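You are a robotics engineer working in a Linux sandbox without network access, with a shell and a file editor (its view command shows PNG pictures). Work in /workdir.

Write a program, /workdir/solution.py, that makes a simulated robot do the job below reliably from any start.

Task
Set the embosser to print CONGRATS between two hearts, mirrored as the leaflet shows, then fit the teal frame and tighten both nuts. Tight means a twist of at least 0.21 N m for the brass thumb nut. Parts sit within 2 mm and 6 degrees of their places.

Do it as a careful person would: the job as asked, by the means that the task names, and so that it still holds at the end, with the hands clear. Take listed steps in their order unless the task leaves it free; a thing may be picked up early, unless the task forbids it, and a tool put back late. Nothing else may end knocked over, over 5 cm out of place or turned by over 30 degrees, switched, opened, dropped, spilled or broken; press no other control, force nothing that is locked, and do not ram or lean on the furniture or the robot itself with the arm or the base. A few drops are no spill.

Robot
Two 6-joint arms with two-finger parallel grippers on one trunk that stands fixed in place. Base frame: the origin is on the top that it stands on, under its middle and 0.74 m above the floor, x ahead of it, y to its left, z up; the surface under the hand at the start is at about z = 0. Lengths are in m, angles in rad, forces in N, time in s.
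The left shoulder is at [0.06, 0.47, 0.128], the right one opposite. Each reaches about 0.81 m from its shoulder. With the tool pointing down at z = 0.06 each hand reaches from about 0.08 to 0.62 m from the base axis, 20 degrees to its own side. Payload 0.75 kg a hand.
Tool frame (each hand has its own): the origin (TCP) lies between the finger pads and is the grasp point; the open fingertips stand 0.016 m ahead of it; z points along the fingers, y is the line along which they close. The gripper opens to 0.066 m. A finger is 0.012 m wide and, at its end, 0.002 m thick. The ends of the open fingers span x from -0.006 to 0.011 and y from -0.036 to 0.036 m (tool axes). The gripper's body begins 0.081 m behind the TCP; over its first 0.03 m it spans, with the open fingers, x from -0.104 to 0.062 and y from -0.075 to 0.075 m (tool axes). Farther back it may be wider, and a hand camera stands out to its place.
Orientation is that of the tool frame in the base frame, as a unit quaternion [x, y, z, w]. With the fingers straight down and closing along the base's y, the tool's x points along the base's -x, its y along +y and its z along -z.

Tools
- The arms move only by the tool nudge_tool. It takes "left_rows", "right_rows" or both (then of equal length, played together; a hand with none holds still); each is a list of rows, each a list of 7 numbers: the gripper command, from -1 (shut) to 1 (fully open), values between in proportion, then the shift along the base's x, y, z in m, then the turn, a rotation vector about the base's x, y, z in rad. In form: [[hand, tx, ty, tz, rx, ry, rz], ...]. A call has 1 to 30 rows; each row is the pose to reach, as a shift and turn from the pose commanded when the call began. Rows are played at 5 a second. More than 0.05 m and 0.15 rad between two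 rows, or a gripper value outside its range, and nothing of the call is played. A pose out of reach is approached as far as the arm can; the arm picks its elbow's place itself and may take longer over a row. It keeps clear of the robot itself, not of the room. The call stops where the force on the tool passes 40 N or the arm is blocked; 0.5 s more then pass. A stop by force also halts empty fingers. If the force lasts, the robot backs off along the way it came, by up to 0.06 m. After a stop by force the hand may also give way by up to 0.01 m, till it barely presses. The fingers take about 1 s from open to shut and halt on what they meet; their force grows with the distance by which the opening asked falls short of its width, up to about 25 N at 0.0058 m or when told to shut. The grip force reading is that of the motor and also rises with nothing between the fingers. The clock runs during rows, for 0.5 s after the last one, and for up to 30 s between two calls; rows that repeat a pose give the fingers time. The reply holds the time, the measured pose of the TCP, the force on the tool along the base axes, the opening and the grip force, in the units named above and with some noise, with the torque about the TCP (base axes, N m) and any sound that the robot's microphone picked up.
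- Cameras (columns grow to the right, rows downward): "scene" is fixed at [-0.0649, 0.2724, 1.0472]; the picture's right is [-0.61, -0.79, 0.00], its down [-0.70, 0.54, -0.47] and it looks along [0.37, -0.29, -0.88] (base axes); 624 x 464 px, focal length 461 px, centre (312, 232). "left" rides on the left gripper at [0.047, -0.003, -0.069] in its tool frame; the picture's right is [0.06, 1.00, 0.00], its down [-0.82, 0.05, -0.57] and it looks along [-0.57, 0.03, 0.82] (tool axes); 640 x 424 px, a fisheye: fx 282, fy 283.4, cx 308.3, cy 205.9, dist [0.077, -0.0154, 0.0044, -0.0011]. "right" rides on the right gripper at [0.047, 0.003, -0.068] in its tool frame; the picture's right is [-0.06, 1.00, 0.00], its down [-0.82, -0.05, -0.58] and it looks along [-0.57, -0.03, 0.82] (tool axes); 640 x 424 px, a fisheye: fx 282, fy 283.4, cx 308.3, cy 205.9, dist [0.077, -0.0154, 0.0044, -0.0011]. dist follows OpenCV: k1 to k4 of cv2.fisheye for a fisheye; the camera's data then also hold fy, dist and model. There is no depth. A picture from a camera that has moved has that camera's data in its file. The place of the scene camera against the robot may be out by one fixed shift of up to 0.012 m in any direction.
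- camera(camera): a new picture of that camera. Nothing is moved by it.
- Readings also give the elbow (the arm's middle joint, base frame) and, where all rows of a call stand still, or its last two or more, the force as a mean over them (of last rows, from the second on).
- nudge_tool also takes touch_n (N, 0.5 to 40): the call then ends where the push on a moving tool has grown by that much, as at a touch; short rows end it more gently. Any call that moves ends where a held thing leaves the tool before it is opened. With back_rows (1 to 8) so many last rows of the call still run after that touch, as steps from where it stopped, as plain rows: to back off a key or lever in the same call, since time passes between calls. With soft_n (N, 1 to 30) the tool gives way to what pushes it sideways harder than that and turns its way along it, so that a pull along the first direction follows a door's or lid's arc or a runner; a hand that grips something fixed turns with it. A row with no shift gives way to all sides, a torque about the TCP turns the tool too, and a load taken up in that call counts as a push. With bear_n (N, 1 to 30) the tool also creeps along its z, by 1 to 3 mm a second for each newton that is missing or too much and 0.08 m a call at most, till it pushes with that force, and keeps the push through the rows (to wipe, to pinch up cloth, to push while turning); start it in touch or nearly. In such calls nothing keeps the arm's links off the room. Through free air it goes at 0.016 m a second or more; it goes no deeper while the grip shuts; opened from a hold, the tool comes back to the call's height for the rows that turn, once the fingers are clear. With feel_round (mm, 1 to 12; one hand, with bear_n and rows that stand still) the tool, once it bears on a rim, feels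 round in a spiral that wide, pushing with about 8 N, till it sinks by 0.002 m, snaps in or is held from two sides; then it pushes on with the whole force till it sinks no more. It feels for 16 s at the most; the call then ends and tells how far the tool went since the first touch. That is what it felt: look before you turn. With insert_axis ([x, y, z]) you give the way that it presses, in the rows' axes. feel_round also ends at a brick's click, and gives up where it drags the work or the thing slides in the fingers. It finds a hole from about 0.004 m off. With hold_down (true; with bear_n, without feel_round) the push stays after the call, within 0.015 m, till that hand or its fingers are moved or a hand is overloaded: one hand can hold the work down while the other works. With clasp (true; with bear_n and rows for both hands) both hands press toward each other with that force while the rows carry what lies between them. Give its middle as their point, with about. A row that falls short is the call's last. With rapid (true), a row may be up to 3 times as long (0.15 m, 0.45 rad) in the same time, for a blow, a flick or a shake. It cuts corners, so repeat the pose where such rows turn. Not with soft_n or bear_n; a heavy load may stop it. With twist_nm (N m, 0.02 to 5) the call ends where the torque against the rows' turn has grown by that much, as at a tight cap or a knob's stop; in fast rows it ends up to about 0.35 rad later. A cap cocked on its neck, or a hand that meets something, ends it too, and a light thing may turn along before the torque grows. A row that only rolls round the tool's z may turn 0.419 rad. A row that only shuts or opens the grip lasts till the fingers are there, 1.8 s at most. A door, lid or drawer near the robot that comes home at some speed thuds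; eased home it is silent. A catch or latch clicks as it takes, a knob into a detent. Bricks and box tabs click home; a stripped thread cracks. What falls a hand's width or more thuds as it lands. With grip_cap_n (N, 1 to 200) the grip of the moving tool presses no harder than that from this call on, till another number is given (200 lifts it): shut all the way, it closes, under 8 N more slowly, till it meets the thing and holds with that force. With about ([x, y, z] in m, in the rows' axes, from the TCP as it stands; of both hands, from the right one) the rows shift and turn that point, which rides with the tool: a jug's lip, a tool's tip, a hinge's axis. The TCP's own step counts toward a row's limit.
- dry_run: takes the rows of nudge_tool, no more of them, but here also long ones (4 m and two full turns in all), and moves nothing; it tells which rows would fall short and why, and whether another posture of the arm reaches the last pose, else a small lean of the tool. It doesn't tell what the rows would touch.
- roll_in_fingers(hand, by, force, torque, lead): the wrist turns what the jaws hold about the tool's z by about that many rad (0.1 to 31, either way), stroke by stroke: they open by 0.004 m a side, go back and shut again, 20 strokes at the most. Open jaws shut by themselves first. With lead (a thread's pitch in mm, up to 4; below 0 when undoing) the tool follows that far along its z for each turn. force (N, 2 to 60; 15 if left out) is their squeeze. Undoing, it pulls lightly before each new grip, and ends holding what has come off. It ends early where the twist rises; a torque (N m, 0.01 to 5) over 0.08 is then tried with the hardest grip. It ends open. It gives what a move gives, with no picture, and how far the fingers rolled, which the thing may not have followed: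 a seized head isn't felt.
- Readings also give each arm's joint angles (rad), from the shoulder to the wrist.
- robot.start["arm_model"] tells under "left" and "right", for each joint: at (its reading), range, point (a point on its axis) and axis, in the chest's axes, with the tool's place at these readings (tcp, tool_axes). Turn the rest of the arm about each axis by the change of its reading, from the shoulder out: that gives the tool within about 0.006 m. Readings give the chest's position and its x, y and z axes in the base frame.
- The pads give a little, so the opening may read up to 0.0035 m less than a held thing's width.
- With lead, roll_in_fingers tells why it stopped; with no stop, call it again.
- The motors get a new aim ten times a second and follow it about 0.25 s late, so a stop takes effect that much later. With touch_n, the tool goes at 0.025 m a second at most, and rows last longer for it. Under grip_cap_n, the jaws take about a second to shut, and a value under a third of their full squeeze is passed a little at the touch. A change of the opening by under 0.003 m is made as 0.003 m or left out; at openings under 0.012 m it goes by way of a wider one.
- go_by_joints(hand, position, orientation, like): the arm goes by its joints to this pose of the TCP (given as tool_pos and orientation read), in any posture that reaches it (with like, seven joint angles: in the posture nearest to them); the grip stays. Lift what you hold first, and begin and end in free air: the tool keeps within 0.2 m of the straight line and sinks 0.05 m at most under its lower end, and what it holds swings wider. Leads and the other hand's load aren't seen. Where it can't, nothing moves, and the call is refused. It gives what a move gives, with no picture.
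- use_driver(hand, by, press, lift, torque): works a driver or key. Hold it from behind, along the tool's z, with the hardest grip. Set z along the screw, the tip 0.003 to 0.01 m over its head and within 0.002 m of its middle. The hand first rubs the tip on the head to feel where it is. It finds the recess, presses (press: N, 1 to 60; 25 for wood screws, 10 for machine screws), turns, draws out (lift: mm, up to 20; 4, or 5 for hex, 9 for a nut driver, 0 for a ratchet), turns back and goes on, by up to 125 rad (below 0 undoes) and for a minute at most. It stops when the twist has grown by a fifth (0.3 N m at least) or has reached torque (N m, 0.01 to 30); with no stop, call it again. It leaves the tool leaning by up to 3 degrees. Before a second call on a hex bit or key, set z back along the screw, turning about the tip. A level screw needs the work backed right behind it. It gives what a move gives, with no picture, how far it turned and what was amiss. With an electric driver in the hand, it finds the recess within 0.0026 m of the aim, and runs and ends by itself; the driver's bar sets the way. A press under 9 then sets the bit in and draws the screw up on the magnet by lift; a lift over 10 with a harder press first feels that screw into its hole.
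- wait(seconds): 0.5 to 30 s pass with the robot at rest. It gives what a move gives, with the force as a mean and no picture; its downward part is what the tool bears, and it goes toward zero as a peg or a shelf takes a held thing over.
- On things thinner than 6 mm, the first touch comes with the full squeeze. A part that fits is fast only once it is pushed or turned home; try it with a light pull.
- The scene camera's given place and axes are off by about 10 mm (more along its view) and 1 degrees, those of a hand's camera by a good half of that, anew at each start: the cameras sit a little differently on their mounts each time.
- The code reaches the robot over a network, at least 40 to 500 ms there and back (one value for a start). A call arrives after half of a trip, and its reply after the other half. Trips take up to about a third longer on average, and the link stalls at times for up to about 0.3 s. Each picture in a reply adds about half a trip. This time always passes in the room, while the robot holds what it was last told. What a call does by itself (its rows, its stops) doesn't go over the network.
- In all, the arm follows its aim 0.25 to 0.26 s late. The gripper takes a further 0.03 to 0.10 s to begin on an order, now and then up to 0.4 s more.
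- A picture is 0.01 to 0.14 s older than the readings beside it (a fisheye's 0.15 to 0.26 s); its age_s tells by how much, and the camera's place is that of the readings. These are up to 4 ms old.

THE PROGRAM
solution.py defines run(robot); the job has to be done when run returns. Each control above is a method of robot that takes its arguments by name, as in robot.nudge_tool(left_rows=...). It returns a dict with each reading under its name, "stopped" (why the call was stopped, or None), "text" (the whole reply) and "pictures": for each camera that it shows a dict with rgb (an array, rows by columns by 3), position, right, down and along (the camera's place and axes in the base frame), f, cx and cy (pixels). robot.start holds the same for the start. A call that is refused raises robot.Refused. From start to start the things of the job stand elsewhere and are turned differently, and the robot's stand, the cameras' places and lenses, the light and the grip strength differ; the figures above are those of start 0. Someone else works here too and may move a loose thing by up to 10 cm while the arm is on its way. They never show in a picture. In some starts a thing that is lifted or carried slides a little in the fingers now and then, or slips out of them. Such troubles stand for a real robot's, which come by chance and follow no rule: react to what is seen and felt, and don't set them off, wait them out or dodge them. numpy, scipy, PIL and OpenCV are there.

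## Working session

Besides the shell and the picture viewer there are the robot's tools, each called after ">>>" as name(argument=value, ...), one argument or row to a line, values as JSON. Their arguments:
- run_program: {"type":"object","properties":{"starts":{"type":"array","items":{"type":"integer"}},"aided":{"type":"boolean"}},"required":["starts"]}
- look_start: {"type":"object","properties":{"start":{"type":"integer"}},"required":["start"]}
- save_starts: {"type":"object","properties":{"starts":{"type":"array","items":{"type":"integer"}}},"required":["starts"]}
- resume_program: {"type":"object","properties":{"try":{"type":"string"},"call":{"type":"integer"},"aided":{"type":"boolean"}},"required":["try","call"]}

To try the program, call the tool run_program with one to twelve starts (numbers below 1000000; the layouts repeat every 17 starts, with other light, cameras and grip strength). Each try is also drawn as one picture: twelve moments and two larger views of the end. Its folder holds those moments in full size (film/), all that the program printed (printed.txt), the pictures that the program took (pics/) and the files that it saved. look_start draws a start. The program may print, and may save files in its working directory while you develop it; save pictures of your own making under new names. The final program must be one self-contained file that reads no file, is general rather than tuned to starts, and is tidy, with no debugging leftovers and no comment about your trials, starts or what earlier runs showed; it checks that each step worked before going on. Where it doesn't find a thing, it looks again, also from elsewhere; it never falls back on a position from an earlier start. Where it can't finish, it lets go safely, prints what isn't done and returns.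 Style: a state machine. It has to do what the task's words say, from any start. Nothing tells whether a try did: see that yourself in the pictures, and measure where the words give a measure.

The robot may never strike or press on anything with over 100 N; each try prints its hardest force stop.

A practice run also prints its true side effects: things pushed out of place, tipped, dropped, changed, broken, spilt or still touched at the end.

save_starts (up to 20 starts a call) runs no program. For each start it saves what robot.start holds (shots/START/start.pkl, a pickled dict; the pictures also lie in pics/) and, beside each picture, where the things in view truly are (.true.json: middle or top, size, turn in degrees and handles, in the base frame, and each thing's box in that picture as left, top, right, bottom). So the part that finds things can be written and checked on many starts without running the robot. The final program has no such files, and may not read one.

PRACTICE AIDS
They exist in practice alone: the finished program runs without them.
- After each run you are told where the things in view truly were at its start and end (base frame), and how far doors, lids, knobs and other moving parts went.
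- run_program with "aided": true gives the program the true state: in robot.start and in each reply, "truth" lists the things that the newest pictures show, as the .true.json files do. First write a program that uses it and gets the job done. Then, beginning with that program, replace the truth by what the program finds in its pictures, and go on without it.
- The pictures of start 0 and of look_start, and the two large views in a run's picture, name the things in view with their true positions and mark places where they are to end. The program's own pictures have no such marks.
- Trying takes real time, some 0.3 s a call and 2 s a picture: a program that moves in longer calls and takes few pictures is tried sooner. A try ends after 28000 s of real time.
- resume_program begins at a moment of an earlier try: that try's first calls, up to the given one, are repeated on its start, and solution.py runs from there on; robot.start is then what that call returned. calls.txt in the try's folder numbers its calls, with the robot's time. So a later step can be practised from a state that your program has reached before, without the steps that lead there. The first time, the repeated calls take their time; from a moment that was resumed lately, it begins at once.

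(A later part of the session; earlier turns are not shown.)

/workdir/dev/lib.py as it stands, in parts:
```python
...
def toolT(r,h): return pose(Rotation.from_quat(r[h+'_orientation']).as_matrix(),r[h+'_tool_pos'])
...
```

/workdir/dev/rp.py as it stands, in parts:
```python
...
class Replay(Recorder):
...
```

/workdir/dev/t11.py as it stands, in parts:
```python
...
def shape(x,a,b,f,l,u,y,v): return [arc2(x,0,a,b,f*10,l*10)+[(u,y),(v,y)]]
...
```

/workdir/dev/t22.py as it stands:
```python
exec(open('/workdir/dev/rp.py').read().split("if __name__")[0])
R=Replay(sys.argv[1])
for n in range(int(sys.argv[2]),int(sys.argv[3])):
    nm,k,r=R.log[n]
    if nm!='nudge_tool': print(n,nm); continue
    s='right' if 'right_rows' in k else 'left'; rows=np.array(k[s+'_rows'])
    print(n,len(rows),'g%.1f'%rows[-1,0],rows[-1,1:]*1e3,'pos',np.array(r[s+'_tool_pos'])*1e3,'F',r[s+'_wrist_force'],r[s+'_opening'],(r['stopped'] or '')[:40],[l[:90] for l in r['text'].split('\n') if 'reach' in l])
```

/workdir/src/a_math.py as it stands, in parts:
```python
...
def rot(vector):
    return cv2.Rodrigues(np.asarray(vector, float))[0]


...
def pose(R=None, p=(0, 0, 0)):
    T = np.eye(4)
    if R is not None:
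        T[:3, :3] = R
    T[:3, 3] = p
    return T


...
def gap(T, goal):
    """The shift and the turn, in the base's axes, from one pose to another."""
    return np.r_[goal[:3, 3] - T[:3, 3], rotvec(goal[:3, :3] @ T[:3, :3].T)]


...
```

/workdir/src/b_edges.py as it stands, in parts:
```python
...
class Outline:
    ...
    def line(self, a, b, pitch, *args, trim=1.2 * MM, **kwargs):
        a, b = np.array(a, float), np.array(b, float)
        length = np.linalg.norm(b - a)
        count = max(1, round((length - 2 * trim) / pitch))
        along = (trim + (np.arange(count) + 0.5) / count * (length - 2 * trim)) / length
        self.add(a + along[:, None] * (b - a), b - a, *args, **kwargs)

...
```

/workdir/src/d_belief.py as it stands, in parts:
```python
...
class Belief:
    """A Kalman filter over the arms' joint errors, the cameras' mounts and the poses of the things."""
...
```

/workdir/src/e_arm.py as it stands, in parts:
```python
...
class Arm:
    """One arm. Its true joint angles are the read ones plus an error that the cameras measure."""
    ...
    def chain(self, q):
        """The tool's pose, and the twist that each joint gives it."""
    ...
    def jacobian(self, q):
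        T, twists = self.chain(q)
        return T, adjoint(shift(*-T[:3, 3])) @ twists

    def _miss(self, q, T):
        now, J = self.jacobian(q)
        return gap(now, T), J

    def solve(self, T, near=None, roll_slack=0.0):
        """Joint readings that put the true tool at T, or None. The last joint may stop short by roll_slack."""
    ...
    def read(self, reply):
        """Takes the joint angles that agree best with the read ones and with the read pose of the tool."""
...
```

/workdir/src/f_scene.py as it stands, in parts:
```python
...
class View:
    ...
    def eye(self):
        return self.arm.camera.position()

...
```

```bash
cd /workdir; python3 - <<'E'
import os,numpy as np
for run in ('021_start0','021_start1','021_start3','021_start4'):
    calls=[l.split() for l in open(f'runs/{run}/calls.txt')]
    t=[0]+[float(c[1]) for c in calls]; cam=np.cumsum([0]+[c[3]=='camera' for c in calls])
    ck=sorted((int(f[:4]),os.stat(f'runs/{run}/ck/{f}').st_mtime) for f in os.listdir(f'runs/{run}/ck') if f[0] in '01')
    t0=ck[0][1]; last=ck[0]; out=[]
    for c in ck:
        if c[1]-last[1]>420:
            out.append(f"{(c[1]-t0)/60:.0f}m:{(c[1]-last[1])/(t[c[0]]-t[last[0]]):.2f}({c[0]-last[0]}c,{cam[c[0]]-cam[last[0]]}p)"); last=c
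    print(run,*out)
for run in ('020_start0','019_start0','013_start0','012_start0','010_start0','010_start2','010_start5'):
  try:
    calls=[l.split() for l in open(f'runs/{run}/calls.txt')]
    ck=sorted((int(f[:4]),os.stat(f'runs/{run}/ck/{f}').st_mtime) for f in os.listdir(f'runs/{run}/ck') if f[0] in '01')
    print(run,ck[0],ck[-1],ck[-1][1]-ck[0][1],calls[ck[0][0]][:2],calls[min(ck[-1][0],len(calls)-1)][:2])
  except Exception as e: print(run,e)
E
nproc; free -m; ps aux | head -20
```

```text
021_start0 7m:1.14(158c,37p) 15m:1.26(188c,30p) 25m:1.64(176c,39p) 39m:2.00(154c,33p)
021_start1 7m:1.16(179c,44p) 15m:1.45(152c,36p) 23m:2.54(136c,37p) 32m:2.83(126c,24p) 39m:3.30(82c,14p) 47m:3.34(86c,11p) 55m:3.23(90c,13p) 63m:3.19(99c,18p) 70m:3.51(82c,16p)
021_start3 7m:1.11(173c,41p) 14m:1.21(169c,38p) 22m:1.87(113c,22p) 29m:1.51(154c,45p) 36m:1.59(98c,31p) 43m:1.51(95c,31p)
021_start4 7m:1.13(173c,48p) 14m:1.25(168c,33p)
020_start0 list index out of range
019_start0 list index out of range
013_start0 (366, 1798217009.7965865) (366, 1798217009.7965865) 0.0 ['367', '841.6'] ['367', '841.6']
012_start0 (365, 1798216890.08785) (365, 1798216890.08785) 0.0 ['366', '840.7'] ['366', '840.7']
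010_start0 (0, 1798212254.9085004) (424, 1798213789.1674583) 1534.258957862854 ['1', '3.1'] ['424', '1434.7']
010_start2 (0, 1798212254.161871) (441, 1798213679.4258175) 1425.2639465332031 ['1', '6.4'] ['441', '1275.0']
010_start5 (0, 1798212254.2992961) (546, 1798214414.6537845) 2160.3544883728027 ['1', '3.1'] ['546', '1956.8']
2
               total        used        free      shared  buff/cache   available
Mem:            3984         349        3224          13         639        3635
Swap:              0           0           0
USER       PID %CPU %MEM    VSZ   RSS TTY      STAT START   TIME COMMAND
root         1  0.4  0.3  66220 13784 ?        S<Ll 13:24   1:35 /process_api --firecracker-init --addr 0.0.0.0:2024 --max-ws-buffer-size 32768 --block-local-connections --log-vsock-port 5002 --control-vsock-port 5001 --listen-vsock-port 2024 --tcp-readiness-only --auth-required
root         2  0.0  0.0      0     0 ?        S    13:24   0:00 [kthreadd]
root         3  0.0  0.0      0     0 ?        S    13:24   0:00 [pool_workqueue_release]
root         4  0.0  0.0      0     0 ?        I<   13:24   0:00 [kworker/R-rcu_gp]
root         5  0.0  0.0      0     0 ?        I<   13:24   0:00 [kworker/R-sync_wq]
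root         6  0.0  0.0      0     0 ?        I<   13:24   0:00 [kworker/R-kvfree_rcu_reclaim]
root         7  0.0  0.0      0     0 ?        I<   13:24   0:00 [kworker/R-slub_flushwq]
root         8  0.0  0.0      0     0 ?        I<   13:24   0:00 [kworker/R-netns]
root        10  0.0  0.0      0     0 ?        I<   13:24   0:00 [kworker/0:0H-kblockd]
root        13  0.0  0.0      0     0 ?        I<   13:24   0:00 [kworker/R-mm_percpu_wq]
root        14  0.0  0.0      0     0 ?        S    13:24   0:00 [ksoftirqd/0]
root        15  0.0  0.0      0     0 ?        I    13:24   0:01 [rcu_preempt]
root        16  0.0  0.0      0     0 ?        S    13:24   0:00 [rcu_exp_par_gp_kthread_worker/0]
root        17  0.0  0.0      0     0 ?        S    13:24   0:00 [rcu_exp_gp_kthread_worker]
root        18  0.0  0.0      0     0 ?        S    13:24   0:00 [migration/0]
root        19  0.0  0.0      0     0 ?        I<   13:24   0:00 [kworker/R-vmap_drain]
root        20  0.0  0.0      0     0 ?        I<   13:24   0:00 [kworker/R-vmap_drain_helpers]
root        21  0.0  0.0      0     0 ?        S    13:24   0:00 [cpuhp/0]
root        22  0.0  0.0      0     0 ?        S    13:24   0:00 [cpuhp/1]
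```

```bash
cd /workdir; df -h . | tail -1; grep -n -A200 "run_down the right" runs/021_start0/trace.txt | grep -v "   pic" | cut -c1-170 | head -90; cat runs/021_start0/printed.txt | tail -30
```

```text
/dev/vda        252G  3.8G   78G   5% /
403:451 t=962 run_down the right nut right
406-   stroke 459 3.0 0.1 False [-1.1 -0.1 20.4] h 5.76 yaw 119.0 0.045 [0.312, -0.127] -89.0
408-   stroke 465 3.0 0.1 False [ 0.2  1.  21.5] h 5.22 yaw 307.0 0.044 [0.312, -0.127] -89.0
410-   stroke 469 3.0 0.1 False [ 0.4  0.4 19.2] h 4.72 yaw 144.0 0.044 [0.312, -0.127] -89.0
412-   stroke 474 3.0 0.1 False [ 0.1 -0.1 20.8] h 4.36 yaw 332.0 0.043 [0.311, -0.127] -89.0
414-   stroke 479 3.0 0.1 False [-0.7  0.9 20. ] h 3.89 yaw 161.0 0.043 [0.311, -0.127] -89.0
416-   stroke 486 3.0 0.1 False [ 0.7  0.9 21.7] h 3.47 yaw 351.0 0.042 [0.311, -0.127] -89.0
418-   stroke 490 3.0 0.1 False [ 0.1 -0.4 19.2] h 3.02 yaw 179.0 0.042 [0.311, -0.127] -89.0
420-   stroke 495 3.0 0.1 False [-0.2 -0.  20. ] h 2.55 yaw 9.0 0.041 [0.311, -0.127] -89.0
422-   stroke 499 3.0 0.1 False [-0.8 -0.7 20.8] h 2.07 yaw 199.0 0.041 [0.311, -0.127] -89.0
424-   stroke 503 3.0 0.1 False [-0.2  0.2 21.4] h 1.65 yaw 28.0 0.04 [0.31, -0.128] -90.0
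426-   stroke 508 3.0 0.1 False [ 0.2  0.5 19.7] h 1.27 yaw 216.0 0.04 [0.31, -0.128] -90.0
428-   stroke 512 3.0 0.1 False [-0.5  0.5 19.3] h 0.81 yaw 50.0 0.04 [0.31, -0.128] -90.0
430-   stroke 517 2.2 0.1 False [ 0.4  0.8 21.3] h 0.54 yaw 284.0 0.039 [0.31, -0.128] -90.0
432-   stroke 522 2.2 0.1 True [ 0.1  1.3 21.6] h 0.48 yaw 270.0 0.039 [0.311, -0.128] -89.0
433-522 t=1126 tighten the right nut right
435-   stroke 529 0.6 0.33 False [ 2.5  0.5 20.3] h 0.47 yaw 265.0 0.039 [0.311, -0.128] -89.0
437-   stroke 533 0.6 0.33 False [ 2.3  0.4 20.7] h 0.49 yaw 264.0 0.039 [0.311, -0.128] -89.0
439-   stroke 537 0.6 0.33 False [ 3.1  1.  21.1] h 0.57 yaw 263.0 0.039 [0.311, -0.128] -89.0
441-   stroke 542 0.6 0.33 False [ 2.9 -0.1 20.8] h 0.50 yaw 261.0 0.039 [0.311, -0.128] -89.0
443-   stroke 546 0.6 0.33 False [ 0.9 -0.9 20.3] h 0.52 yaw 260.0 0.039 [0.311, -0.128] -89.0
445-   stroke 550 0.6 0.3 False [ 0.9 -0.3 20.3] h 0.51 yaw 259.0 0.039 [0.311, -0.128] -89.0
447-   stroke 554 0.6 0.3 False [ 1.6  0.5 20.3] h 0.53 yaw 258.0 0.039 [0.311, -0.128] -89.0
449-   stroke 558 0.6 0.26 False [ 1.1 -0.7 20.2] h 0.56 yaw 258.0 0.039 [0.311, -0.128] -90.0
451-   stroke 562 0.6 0.26 False [ 1.9  0.3 20.3] h 0.52 yaw 257.0 0.039 [0.311, -0.128] -90.0
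453-   stroke 566 0.6 0.26 False [ 1.5 -0.  20.3] h 0.48 yaw 256.0 0.039 [0.311, -0.128] -90.0
455-   stroke 570 0.6 0.26 False [ 1.9 -0.  20.1] h 0.40 yaw 256.0 0.039 [0.311, -0.128] -90.0
457-   stroke 575 0.6 0.24 True [ 1.7 -0.1 19.9] h 0.38 yaw 255.0 0.039 [0.31, -0.128] -90.0
458-576 t=1290 choose the right nut right
459-   grip left [284.  106.9  -0.1] direct True cost 0.0 open 0.046 q [1.03, 0.41, 1.73, -0.01, 0.96, -0.05] cpu 1.3
460-576 t=1290 approach the left nut right
462-580 t=1305 grasp the left nut left
463-   opening 0.0272
464-583 t=1314 choose the left nut left
465-583 t=1314 carry the left nut left
467-585 t=1317 seat the left nut left
469-   turn 588 [-0.  -5.1  0. ] got [ 0.1  0.1  8.6  3.7 -5.   0.3] at [-2.2  0.4 12.9 -3.8  8.2  2.9]
470-   turn 589 [-4.  -9.8  1. ] got [ -0.1  -0.2   1.3  -0.4 -11.4   0.1] at [-0.3 -0.7 12.6 -9.  -0.7  2.9]
471-   turn 590 [-3.4  0.   0.9] got [ 0.4 -0.4  1.  -4.7  0.2  0.1] at [-0.1  0.2 12.5 -4.8 -2.4  1.5]
472-   turn 591 [9.4] got [ -0.2   0.9   8.8   1.8 -10.2  -0.3] at [-0.6  0.2  9.5 -6.5 -1.9  1.9]
474-   turn 593 [6.5] got [-0.6  0.9  4.3  0.1 -8.7 -0.2] at [ 0.3  0.1  7.9 -7.4 -5.   2.1]
476-594 t=1331 release the left nut left
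477-   turn 595 [3.6] got [ 0.3  1.   0.8 -0.1 -3.6  0.2] at [ 0.4 -0.4  7.1 -7.4 -5.9  1.5]
478-597 t=1338 verify the left nut left
480-   done True [ 0.1  0.   6.3 -0.7 -1.1  0. ]
481-598 t=1338 choose the left nut left
482-598 t=1338 run_down the left nut left
485-   stroke 606 3.0 0.1 False [-0.6  0.3 21.1] h 5.71 yaw 240.0 0.045 [0.31, -0.127] -89.0
487-   stroke 611 3.0 0.1 False [-0.3  1.1 19.3] h 5.28 yaw 70.0 0.044 [0.309, -0.126] -89.0
489-   stroke 618 3.0 0.1 False [-0.7 -0.4 19.1] h 4.98 yaw 266.0 0.044 [0.309, -0.126] -89.0
491-   stroke 624 3.0 0.1 False [-0.9  0.6 19.7] h 4.50 yaw 93.0 0.043 [0.309, -0.126] -89.0
493-   stroke 628 3.0 0.1 False [ 1.5 -0.3 19.8] h 4.12 yaw 282.0 0.043 [0.309, -0.126] -89.0
495-   stroke 632 3.0 0.1 False [ 1.3  0.  19.1] h 3.03 yaw 113.0 0.042 [0.309, -0.126] -89.0
497-   stroke 638 3.0 0.1 False [-0.8 -0.4 19.9] h 2.45 yaw 301.0 0.042 [0.309, -0.126] -89.0
499-   stroke 645 3.0 0.1 False [-1.  -0.1 20.8] h 1.91 yaw 132.0 0.041 [0.309, -0.126] -89.0
501-   stroke 652 3.0 0.1 False [-2.2  0.4 18.6] h 1.48 yaw 321.0 0.041 [0.309, -0.126] -89.0
503-   stroke 656 3.0 0.1 False [ 1.6 -0.4 20.8] h 0.97 yaw 149.0 0.04 [0.309, -0.126] -89.0
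505-   stroke 660 2.2 0.1 False [ 0.4  0.7 20.6] h 0.65 yaw 24.0 0.04 [0.309, -0.126] -89.0
507-   stroke 664 2.2 0.1 False [ 1.2  0.1 20.6] h 0.25 yaw 259.0 0.04 [0.309, -0.126] -89.0
509-   stroke 671 2.2 0.1 False [ 0.5 -0.9 20.6] h -0.08 yaw 133.0 0.039 [0.309, -0.126] -89.0
511-   stroke 676 2.2 0.1 True [-0.6 -0.5 19.3] h -0.37 yaw 46.0 0.039 [0.309, -0.126] -89.0
512-676 t=1534 tighten the left nut left
514-   stroke 683 0.6 0.33 False [ 2.  -0.4 22.2] h -0.38 yaw 39.0 0.039 [0.309, -0.126] -89.0
516-   stroke 689 0.6 0.33 False [ 2.9  0.  20.2] h -0.32 yaw 36.0 0.039 [0.309, -0.126] -89.0
518-   stroke 696 0.6 0.33 False [ 2.6 -1.2 21.3] h -0.30 yaw 34.0 0.039 [0.309, -0.126] -89.0
520-   stroke 703 0.6 0.33 False [ 2.2  0.6 21.6] h -0.37 yaw 33.0 0.039 [0.309, -0.126] -89.0
522-   stroke 707 0.6 0.33 False [ 2.6 -0.5 20.5] h -0.38 yaw 32.0 0.039 [0.309, -0.126] -89.0
524-   stroke 711 0.6 0.3 False [ 2.4 -1.  20. ] h -0.33 yaw 31.0 0.039 [0.309, -0.126] -89.0
526-   stroke 715 0.6 0.3 False [ 2.8 -0.8 19.7] h -0.29 yaw 31.0 0.039 [0.309, -0.126] -89.0
528-   stroke 720 0.6 0.26 True [ 0.5  0.  19.5] h -0.30 yaw 30.0 0.039 [0.309, -0.126] -89.0
529-721 t=1650 choose the left nut left
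530-721 t=1650 check the left nut left
533-726 t=1665 finish the left nut right
GRASP: the right arm fell short
the right nut holds a twist of 0.24 N m
the left nut holds a twist of 0.26 N m
the job is done
errors [array([ 1.2,  0. , -0.2, -2.1,  1.3, -2.8]), array([-0.6, -0.1,  0. ,  0.8,  2.9,  1.3])] clock 1672.4
```

```bash
cd /workdir; grep "stroke" runs/021_start3/trace.txt | cut -c1-170; python3 dev/t22.py 021_start3 448 470 | cut -c1-170
```

```text
   stroke 386 3.0 0.1 False [ 0.4  0.  20.2] h 5.79 yaw 83.0 0.045 [0.401, -0.125] -90.0
   stroke 391 3.0 0.1 False [-0.7 -0.7 20.7] h 5.32 yaw 272.0 0.044 [0.401, -0.125] -90.0
   stroke 396 3.0 0.1 False [ 0.4  0.5 20.1] h 4.94 yaw 113.0 0.044 [0.4, -0.125] -90.0
   stroke 401 3.0 0.1 False [-0.3  0.1 20.2] h 4.33 yaw 302.0 0.043 [0.4, -0.125] -90.0
   stroke 408 3.0 0.1 False [-0.3  0.1 19.3] h 3.89 yaw 142.0 0.043 [0.4, -0.125] -90.0
   stroke 412 3.0 0.1 False [-0.2  0.4 20.8] h 3.33 yaw 331.0 0.042 [0.4, -0.125] -90.0
   stroke 417 3.0 0.1 False [ 0.  -0.4 20.3] h 2.92 yaw 171.0 0.042 [0.4, -0.125] -90.0
   stroke 423 3.0 0.1 False [ 0.8 -0.6 21.6] h 2.48 yaw 359.0 0.042 [0.4, -0.125] -90.0
   stroke 428 3.0 0.1 False [ 0.2  1.2 20.8] h 1.98 yaw 198.0 0.041 [0.4, -0.125] -90.0
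   stroke 433 3.0 0.1 False [-0.1 -0.1 20.4] h 1.67 yaw 25.0 0.041 [0.4, -0.125] -90.0
   stroke 438 3.0 0.1 False [-0.4  0.9 20. ] h 1.24 yaw 227.0 0.04 [0.4, -0.125] -90.0
   stroke 442 3.0 0.1 False [ 0.7  0.5 19.8] h 0.80 yaw 48.0 0.04 [0.4, -0.125] -90.0
   stroke 448 2.2 0.1 False [ 1.  -0.4 19.8] h 0.44 yaw 282.0 0.039 [0.399, -0.125] -90.0
   stroke 455 2.2 0.1 True [ 0.7  0.1 20.7] h 0.27 yaw 240.0 0.039 [0.399, -0.125] -90.0
   stroke 463 0.6 0.33 True [ 4.9  2.1 24.7] h 0.21 yaw 229.0 0.039 [0.398, -0.125] -91.0
448 camera
449 2 g0.2 [-4.3  3.8 -4.2 -2.2  8.8 -4.5] pos [ 396.5 -269.9   49.8] F [5.8, 1.3, 0.0] 0.0378  []
450 2 g0.2 [  6.3  -1.5   4.1   5.4 -11.4  -0.8] pos [ 397.9 -269.6   51.8] F [-6.1, -1.8, -1.7] 0.0378  []
451 28 g-1.0 [   -0.     -0.1    -0.4   -55.1   121.7 -2196. ] pos [ 397.9 -269.7   51.9] F [-2.6, -1.1, 0.1] 0.0266 stopped in row 12 (right hand): the torq []
452 2 g-1.0 [  6.6   0.9  10.4  16.8 -26.8  -8.1] pos [ 397.8 -269.6   52. ] F [-3.0, -0.6, -10.2] 0.0266  []
453 2 g0.2 [0. 0. 0. 0. 0. 0.] pos [ 399.8 -268.6   54.7] F [-1.3, 1.3, -5.9] 0.0384  []
454 4 g0.2 [ -0.    0.    0.   16.8 -37.8 682.7] pos [ 400.5 -267.7   56.6] F [-3.5, -0.7, -3.3] 0.0384  []
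455 camera
456 3 g0.2 [ -6.8   2.7  -8.3 -12.1  19.2   8.2] pos [ 400.7 -267.4   56.8] F [0.0, -0.1, 1.3] 0.0384  []
457 3 g0.2 [-0.  -0.  -0.   0.  -0.1  1.2] pos [ 399.2 -267.5   56.9] F [0.4, -0.8, 1.8] 0.0384  []
458 3 g0.2 [-0.8 -0.3 -1.6  3.1 -5.6  2.5] pos [ 400.1 -266.2   55.9] F [3.5, 1.2, 1.8] 0.0384  []
459 26 g-1.0 [   0.    -0.    -0.1  -31.4   35.5 -598.1] pos [ 399.2 -265.1   54.1] F [-0.1, -0.1, 0.2] 0.0262 stopped in row 19 (right hand): the torq []
460 2 g-1.0 [  0.5  -0.2  -0.8   6.4  17.1 -15. ] pos [ 399.3 -265.    54.4] F [-6.2, -3.3, -0.1] 0.0262  []
461 2 g0.2 [0. 0. 0. 0. 0. 0.] pos [ 397.6 -265.7   54.4] F [-7.5, -5.3, -0.8] 0.0384  []
462 3 g0.2 [ -0.    0.    0.   20.6 -23.3 394.1] pos [ 398.2 -263.4   54.6] F [-4.0, -1.7, 0.5] 0.0384  []
463 camera
464 9 g0.2 [  2.9   5.   61.9  31.1 -32.4   8.1] pos [ 400.7 -260.1  106.5] F [-0.5, 0.3, -5.1] 0.0384  []
465 18 g0.2 [  -91.7   121.7    35.1  -188.8   237.8 -1370.2] pos [ 312.3 -142.   149.3] F [-6.4, -8.5, -3.9] 0.0384  []
466 camera
467 11 g0.2 [-125.4   60.9   -2.    -0.3   20.5   -6.5] pos [190.4 -77.6 142.2] F [5.4, 9.9, 0.8] 0.0384  []
468 camera
469 12 g0.2 [-109.5 -122.6   -5.8  -20.3   10.4   -6.8] pos [  81.3 -197.2  144.8] F [2.6, 7.1, 0.2] 0.0384  []
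```

```bash
cd /workdir; cat > dev/t30.py <<'E'
exec(open('/workdir/dev/rp.py').read().split("if __name__")[0])
np.set_printoptions(precision=2)
for run in sys.argv[1:]:
    R=Replay(run)
    for n,(nm,k,r) in enumerate(R.log):
        if nm=='nudge_tool' and r['stopped']:
            s='right' if 'right_rows' in k else 'left'
            print(run,n,r[s+'_wrist_force'],r[s+'_torque'],r['stopped'][:70])
E
python3 dev/t30.py 021_start0 021_start3 021_start1 019_start0 018_start0 017_start0 | cut -c1-150 | awk 'NR<14 || NR>30' | head -50
```

```text
021_start0 518 [-1.2, -0.5, 0.2] [0.16, 0.01, -0.15] stopped in row 7 (right hand): the torque grew by the amount asked; th
021_start0 571 [-2.1, 0.3, 0.4] [0.0, -0.13, -0.12] stopped in row 20 (right hand): the torque grew by the amount asked; t
021_start0 672 [0.5, 1.8, 1.1] [-0.08, 0.02, -0.25] stopped in row 20 (left hand): the torque grew by the amount asked; th
021_start0 716 [-0.2, 1.0, -0.5] [-0.08, 0.09, -0.13] stopped in row 13 (left hand): the torque grew by the amount asked; th
021_start3 451 [-2.6, -1.1, 0.1] [0.07, -0.08, -0.18] stopped in row 12 (right hand): the torque grew by the amount asked; t
021_start3 459 [-0.1, -0.1, 0.2] [0.09, 0.06, -0.01] stopped in row 19 (right hand): the torque grew by the amount asked; t
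021_start1 331 [1.7, 1.0, 4.2] [0.02, 0.21, 0.04] stopped in row 5 (right hand): the force on the tool passed its limit 
021_start1 343 [1.5, 1.5, 3.5] [0.0, 0.22, 0.06] stopped in row 5 (right hand): the force on the tool passed its limit 
021_start1 353 [2.1, 0.1, 3.6] [0.02, 0.15, 0.03] stopped in row 5 (right hand): the force on the tool passed its limit 
021_start1 366 [1.6, 1.5, 4.8] [-0.08, 0.19, 0.06] stopped in row 5 (right hand): the force on the tool passed its limit 
021_start1 548 [1.5, 1.1, 4.1] [-0.03, 0.22, 0.04] stopped in row 5 (right hand): the force on the tool passed its limit 
021_start1 593 [1.7, 1.1, 3.7] [-0.07, 0.2, 0.05] stopped in row 5 (right hand): the force on the tool passed its limit 
021_start1 604 [1.4, 1.4, 4.0] [-0.03, 0.18, 0.03] stopped in row 5 (right hand): the force on the tool passed its limit 
021_start1 1010 [2.9, 1.2, 4.7] [-0.07, 0.18, 0.06] stopped in row 5 (right hand): the force on the tool passed its limit 
021_start1 1032 [2.1, 0.9, 5.2] [-0.11, 0.2, 0.05] stopped in row 5 (right hand): the force on the tool passed its limit 
017_start0 5 [-2.1, -1.3, 0.8] [-0.04, -0.17, -0.1] stopped in row 6 (right hand): the torque grew by the amount asked; th
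017_start0 13 [-1.9, -1.2, -0.4] [-0.05, -0.17, -0.14] stopped in row 7 (right hand): the torque grew by the amount asked; th
017_start0 21 [-1.4, -0.2, 0.0] [-0.1, -0.07, -0.13] stopped in row 11 (right hand): the torque grew by the amount asked; t
017_start0 29 [-1.9, -0.4, -0.7] [-0.02, -0.19, -0.14] stopped in row 12 (right hand): the torque grew by the amount asked; t
017_start0 34 [-0.6, -0.3, 1.9] [0.11, 0.19, 0.02] stopped in row 12 (right hand): the torque grew by the amount asked; t
017_start0 47 [-0.4, -0.9, 1.6] [0.14, 0.07, -0.05] stopped in row 13 (right hand): the torque grew by the amount asked; t
017_start0 52 [-2.6, -0.4, 0.3] [-0.03, -0.15, -0.07] stopped in row 13 (right hand): the torque grew by the amount asked; t
017_start0 67 [-0.6, -0.5, 0.1] [0.1, -0.04, -0.14] stopped in row 14 (right hand): the torque grew by the amount asked; t
```

```bash
cd /workdir; cat > dev/t31.py <<'E'
exec(open('/workdir/dev/rp.py').read().split("if __name__")[0])
np.set_printoptions(precision=3)
def data(run,side,upto):
    R=Replay(run); arm=Arm(R,side,Belief()); T=arm.chain(arm.q)[0]; aim=arm.q.copy(); out=[]
    for n,(nm,k,r) in enumerate(R.log[:upto]):
        if nm!='nudge_tool' or side+'_rows' not in k: continue
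        if r['stopped'] or 'reach' in r['text'] or 'body' in r['text']: break
        row=np.array(k[side+'_rows'][-1]); T=pose(rot(row[4:])@T[:3,:3],T[:3,3]+row[1:4])
        arm.read(r); aim=arm.q.copy()
        for _ in range(8):
            m,J=arm._miss(aim,T); aim=aim+np.linalg.solve(J,m)
        _,J=arm.jacobian(arm.q); W=np.r_[r[side+'_wrist_force'],r[side+'_torque']]
        out.append((n,aim-arm.q,J.T@W,J,arm.q.copy(),T.copy()))
    return out
for run,side in (('021_start0','right'),('021_start0','left'),('021_start1','right'),('021_start3','right'),('021_start4','right')):
    D=data(run,side,330); print(run,side,len(D))
    lag=np.array([d[1] for d in D]); tau=np.array([d[2] for d in D]); Jz=np.array([d[3][2] for d in D])
    # joint regression with a common aim offset
    def off(d):
        T=d[5]; return np.linalg.solve(d[3],np.block([[np.eye(3),np.zeros((3,3))],[np.zeros((3,3)),T[:3,:3]]]))
    N=len(D); A=np.zeros((N,6,6+6+6+1+6))
    for i,d in enumerate(D):
        A[i,:,:6]=np.diag(d[2]); A[i,:,6:12]=np.diag(d[3][2]); A[i,:,12:18]=off(d); A[i,1,18]=d[3][2,2]; A[i,:,19:]=np.eye(6)*0
    x=np.linalg.lstsq(A.reshape(-1,A.shape[2]),lag.ravel(),rcond=None)[0]
    res=lag-A@x
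    print(' 1/K',x[:6],'sag',x[6:12],x[18],'off',x[12:18]*1e3); print(' res',res.std(0)*1e3,'lag sd',lag.std(0)*1e3)
E
python3 dev/t31.py
```

```text
021_start0 right 135
 1/K [-0.004 -0.005 -0.002 -0.002 -0.    -0.033] sag [  -0.       0.017    0.035    0.199    0.034 -623.937] 0.019610930367975066 off [ 0.322 -0.129 -4.968  3.251 17.008 -0.026]
 res [2.555 7.409 4.265 2.398 3.817 3.387] lag sd [ 6.346 13.383 10.919 10.656 13.29  10.636]
021_start0 left 32
 1/K [-0.005 -0.004 -0.003 -0.002 -0.    -0.033] sag [  0.     -0.002   0.029   0.008  -0.022 -48.816] 0.045657573970519505 off [ 1.418  0.375 -5.807 -0.195 18.618 -0.887]
 res [2.938 8.043 3.108 2.392 2.895 3.342] lag sd [ 4.91  10.568 10.23   6.835 13.14   6.556]
021_start1 right 206
 1/K [-0.006 -0.005 -0.003  0.    -0.001 -0.049] sag [  -0.       0.008    0.026    0.159   -0.099 -130.024] 0.041658338889325304 off [ 0.29   0.305 -4.498  9.65  13.042  0.519]
 res [3.133 8.196 4.502 2.371 4.427 3.556] lag sd [ 7.156 15.816 12.394 13.471 13.087 13.406]
021_start3 right 217
 1/K [-0.005 -0.004 -0.002 -0.001 -0.    -0.052] sag [  0.      0.008   0.028   0.019  -0.075 156.229] 0.04371854641501465 off [ 0.671  0.414 -5.096  2.625 18.519  0.325]
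 res [3.56  9.    5.082 2.265 4.147 3.295] lag sd [ 5.326 15.25  15.593 11.262 16.959  9.289]
021_start4 right 78
 1/K [-0.01  -0.004 -0.003 -0.005 -0.    -0.039] sag [ -0.      0.005   0.026   0.092   0.083 147.422] 0.04163307248840966 off [ 1.406  0.222 -3.81   0.833 16.217  0.2  ]
 res [4.059 7.801 4.23  2.417 3.843 3.575] lag sd [ 6.664 12.853 12.908  8.239 14.408  8.788]
```

```bash
cd /workdir; cat > dev/t32.py <<'E'
exec(open('/workdir/dev/rp.py').read().split("if __name__")[0])
np.set_printoptions(precision=1)
# dead-reckon the commanded pose, restarting at the measured pose at each stop; print commanded - measured in z etc.
for run,side,lo,hi in (('021_start0','right',505,600),('021_start3','right',436,480),('021_start0','left',660,727),('021_start1','right',322,345)):
    R=Replay(run); arm=Arm(R,side,Belief()); T=arm.chain(arm.q)[0]; line=[]
    for n,(nm,k,r) in enumerate(R.log[:hi]):
        if nm!='nudge_tool' or side+'_rows' not in k: continue
        row=np.array(k[side+'_rows'][-1]); T=pose(rot(row[4:])@T[:3,:3],T[:3,3]+row[1:4])
        M=toolT(r,side)
        if r['stopped'] or 'body' in r['text']: T=M.copy()
        if n>=lo: line.append(f"{n}{'*' if r['stopped'] else ''}:{gap(M,T)[2]*1e3:.0f}/{r[side+'_wrist_force'][2]:.0f}")
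    print(run,side,*line)
R=Replay('021_start3'); print(R.log[451][2]['text'])
E
python3 dev/t32.py
```

```text
021_start0 right 505:1/2 506:1/1 507:2/2 509:1/-0 510:2/0 511:2/-0 513:6/-2 514:6/-0 515:6/-2 516:6/-2 518*:0/0 519:4/-4 520:4/-4 521:4/-5 523:-0/1 524:-1/1 525:2/-2 526:1/0 527:1/-1 528:1/0 530:0/0 531:0/-0 532:0/-0 534:-0/0 535:-0/-0 536:-0/2 538:-1/0 539:-0/1 540:0/-0 541:0/1 543:-0/0 544:-0/0 545:0/-0 547:-0/-0 548:-0/-1 549:-0/1 551:-0/2 552:-0/0 553:-0/-1 555:-0/2 556:-0/-0 557:-0/1 559:-0/-0 560:-0/0 561:-0/1 563:-1/-0 564:-1/-0 565:-0/1 567:-0/1 568:-0/0 569:-0/-0 571*:0/0 572:1/1 573:0/-2 574:0/0 576:7/-6 577:3/-4
021_start3 right 436:2/0 437:2/1 439:2/5 440:2/0 441:2/0 443:7/-2 444:7/-1 445:6/-0 446:6/-3 447:6/-2 449:3/0 450:6/-2 451*:0/0 452:10/-10 453:8/-6 454:6/-3 456:-3/1 457:-3/2 458:-3/2 459*:0/0 460:-1/-0 461:-1/-1 462:-1/0 464:9/-5 465:1/-4 467:6/1 469:-2/0 471:-4/2 473:-1/-3 475:-0/-3 477:2/-3 479:2/-2
021_start0 left 661:5/1 662:5/0 663:5/2 665:14/-1 666:9/-1 667:1/2 668:1/4 669:1/2 670:2/1 672*:0/1 673:9/-7 674:8/-4 675:-1/-1 677:-3/1 678:-5/2 679:-4/1 680:-3/5 681:-4/2 682:-3/2 684:3/2 685:4/-2 686:4/-1 687:3/-1 688:3/-2 690:3/0 691:3/0 692:3/-1 693:3/2 694:3/-2 695:2/0 697:-4/1 698:-1/0 699:-4/1 700:-3/4 701:-2/2 702:-3/1 704:-2/4 705:-2/1 706:-2/1 708:-2/0 709:-2/0 710:-2/1 712:-2/1 713:-2/1 714:-2/-1 716*:0/-0 717:7/-6 718:7/-4 719:7/-1 721:13/-4 722:-9/4
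021_start1 right 323:-21/36 325:-22/35 327:-13/19 328:-8/15 330:-2/7 331*:0/4 332:8/-6 333:-3/3 335:-12/22 337:-2/4 338:-2/3 339:-2/2 340:-2/1 341:-22/35 343*:0/4 344:8/-5
clock: 982.8
left_tool_pos: [0.2777, 0.4652, 0.2472]
left_orientation: [-0.036, 0.999, -0.011, -0.001]
left_wrist_force: [0.6, 0.0, 0.3]
left_torque: [0.0, 0.02, -0.01]
left_opening: 0.04
left_gripper_force: 0.0
left_joint angles: [0.0, -0.463, 0.0, 1.955, 0.023, 1.653, 0.073]
left_elbow: [-0.021, 0.47, 0.423]
right_tool_pos: [0.3979, -0.2697, 0.0519]
right_orientation: [-0.311, 0.95, 0.026, -0.018]
right_wrist_force: [-2.6, -1.1, 0.1]
right_torque: [0.07, -0.08, -0.18]
right_opening: 0.0266
right_gripper_force: 28.8
right_joint angles: [0.504, 0.272, 0.0, 1.822, 0.066, 1.075, -0.162]
right_elbow: [0.1809, -0.4031, 0.4009]
right joints allow a turn about the tool's z of: [3.142, -2.793]
chest position: [0.0001, 0.0, 0.128]
chest axes: [[1.0, 0.0, 0.0], [0.0, 1.0, 0.0], [0.0, 0.0, 1.0]]
stopped in row 12 (right hand): the torque grew by the amount asked; the commanded pose is now the measured one
```

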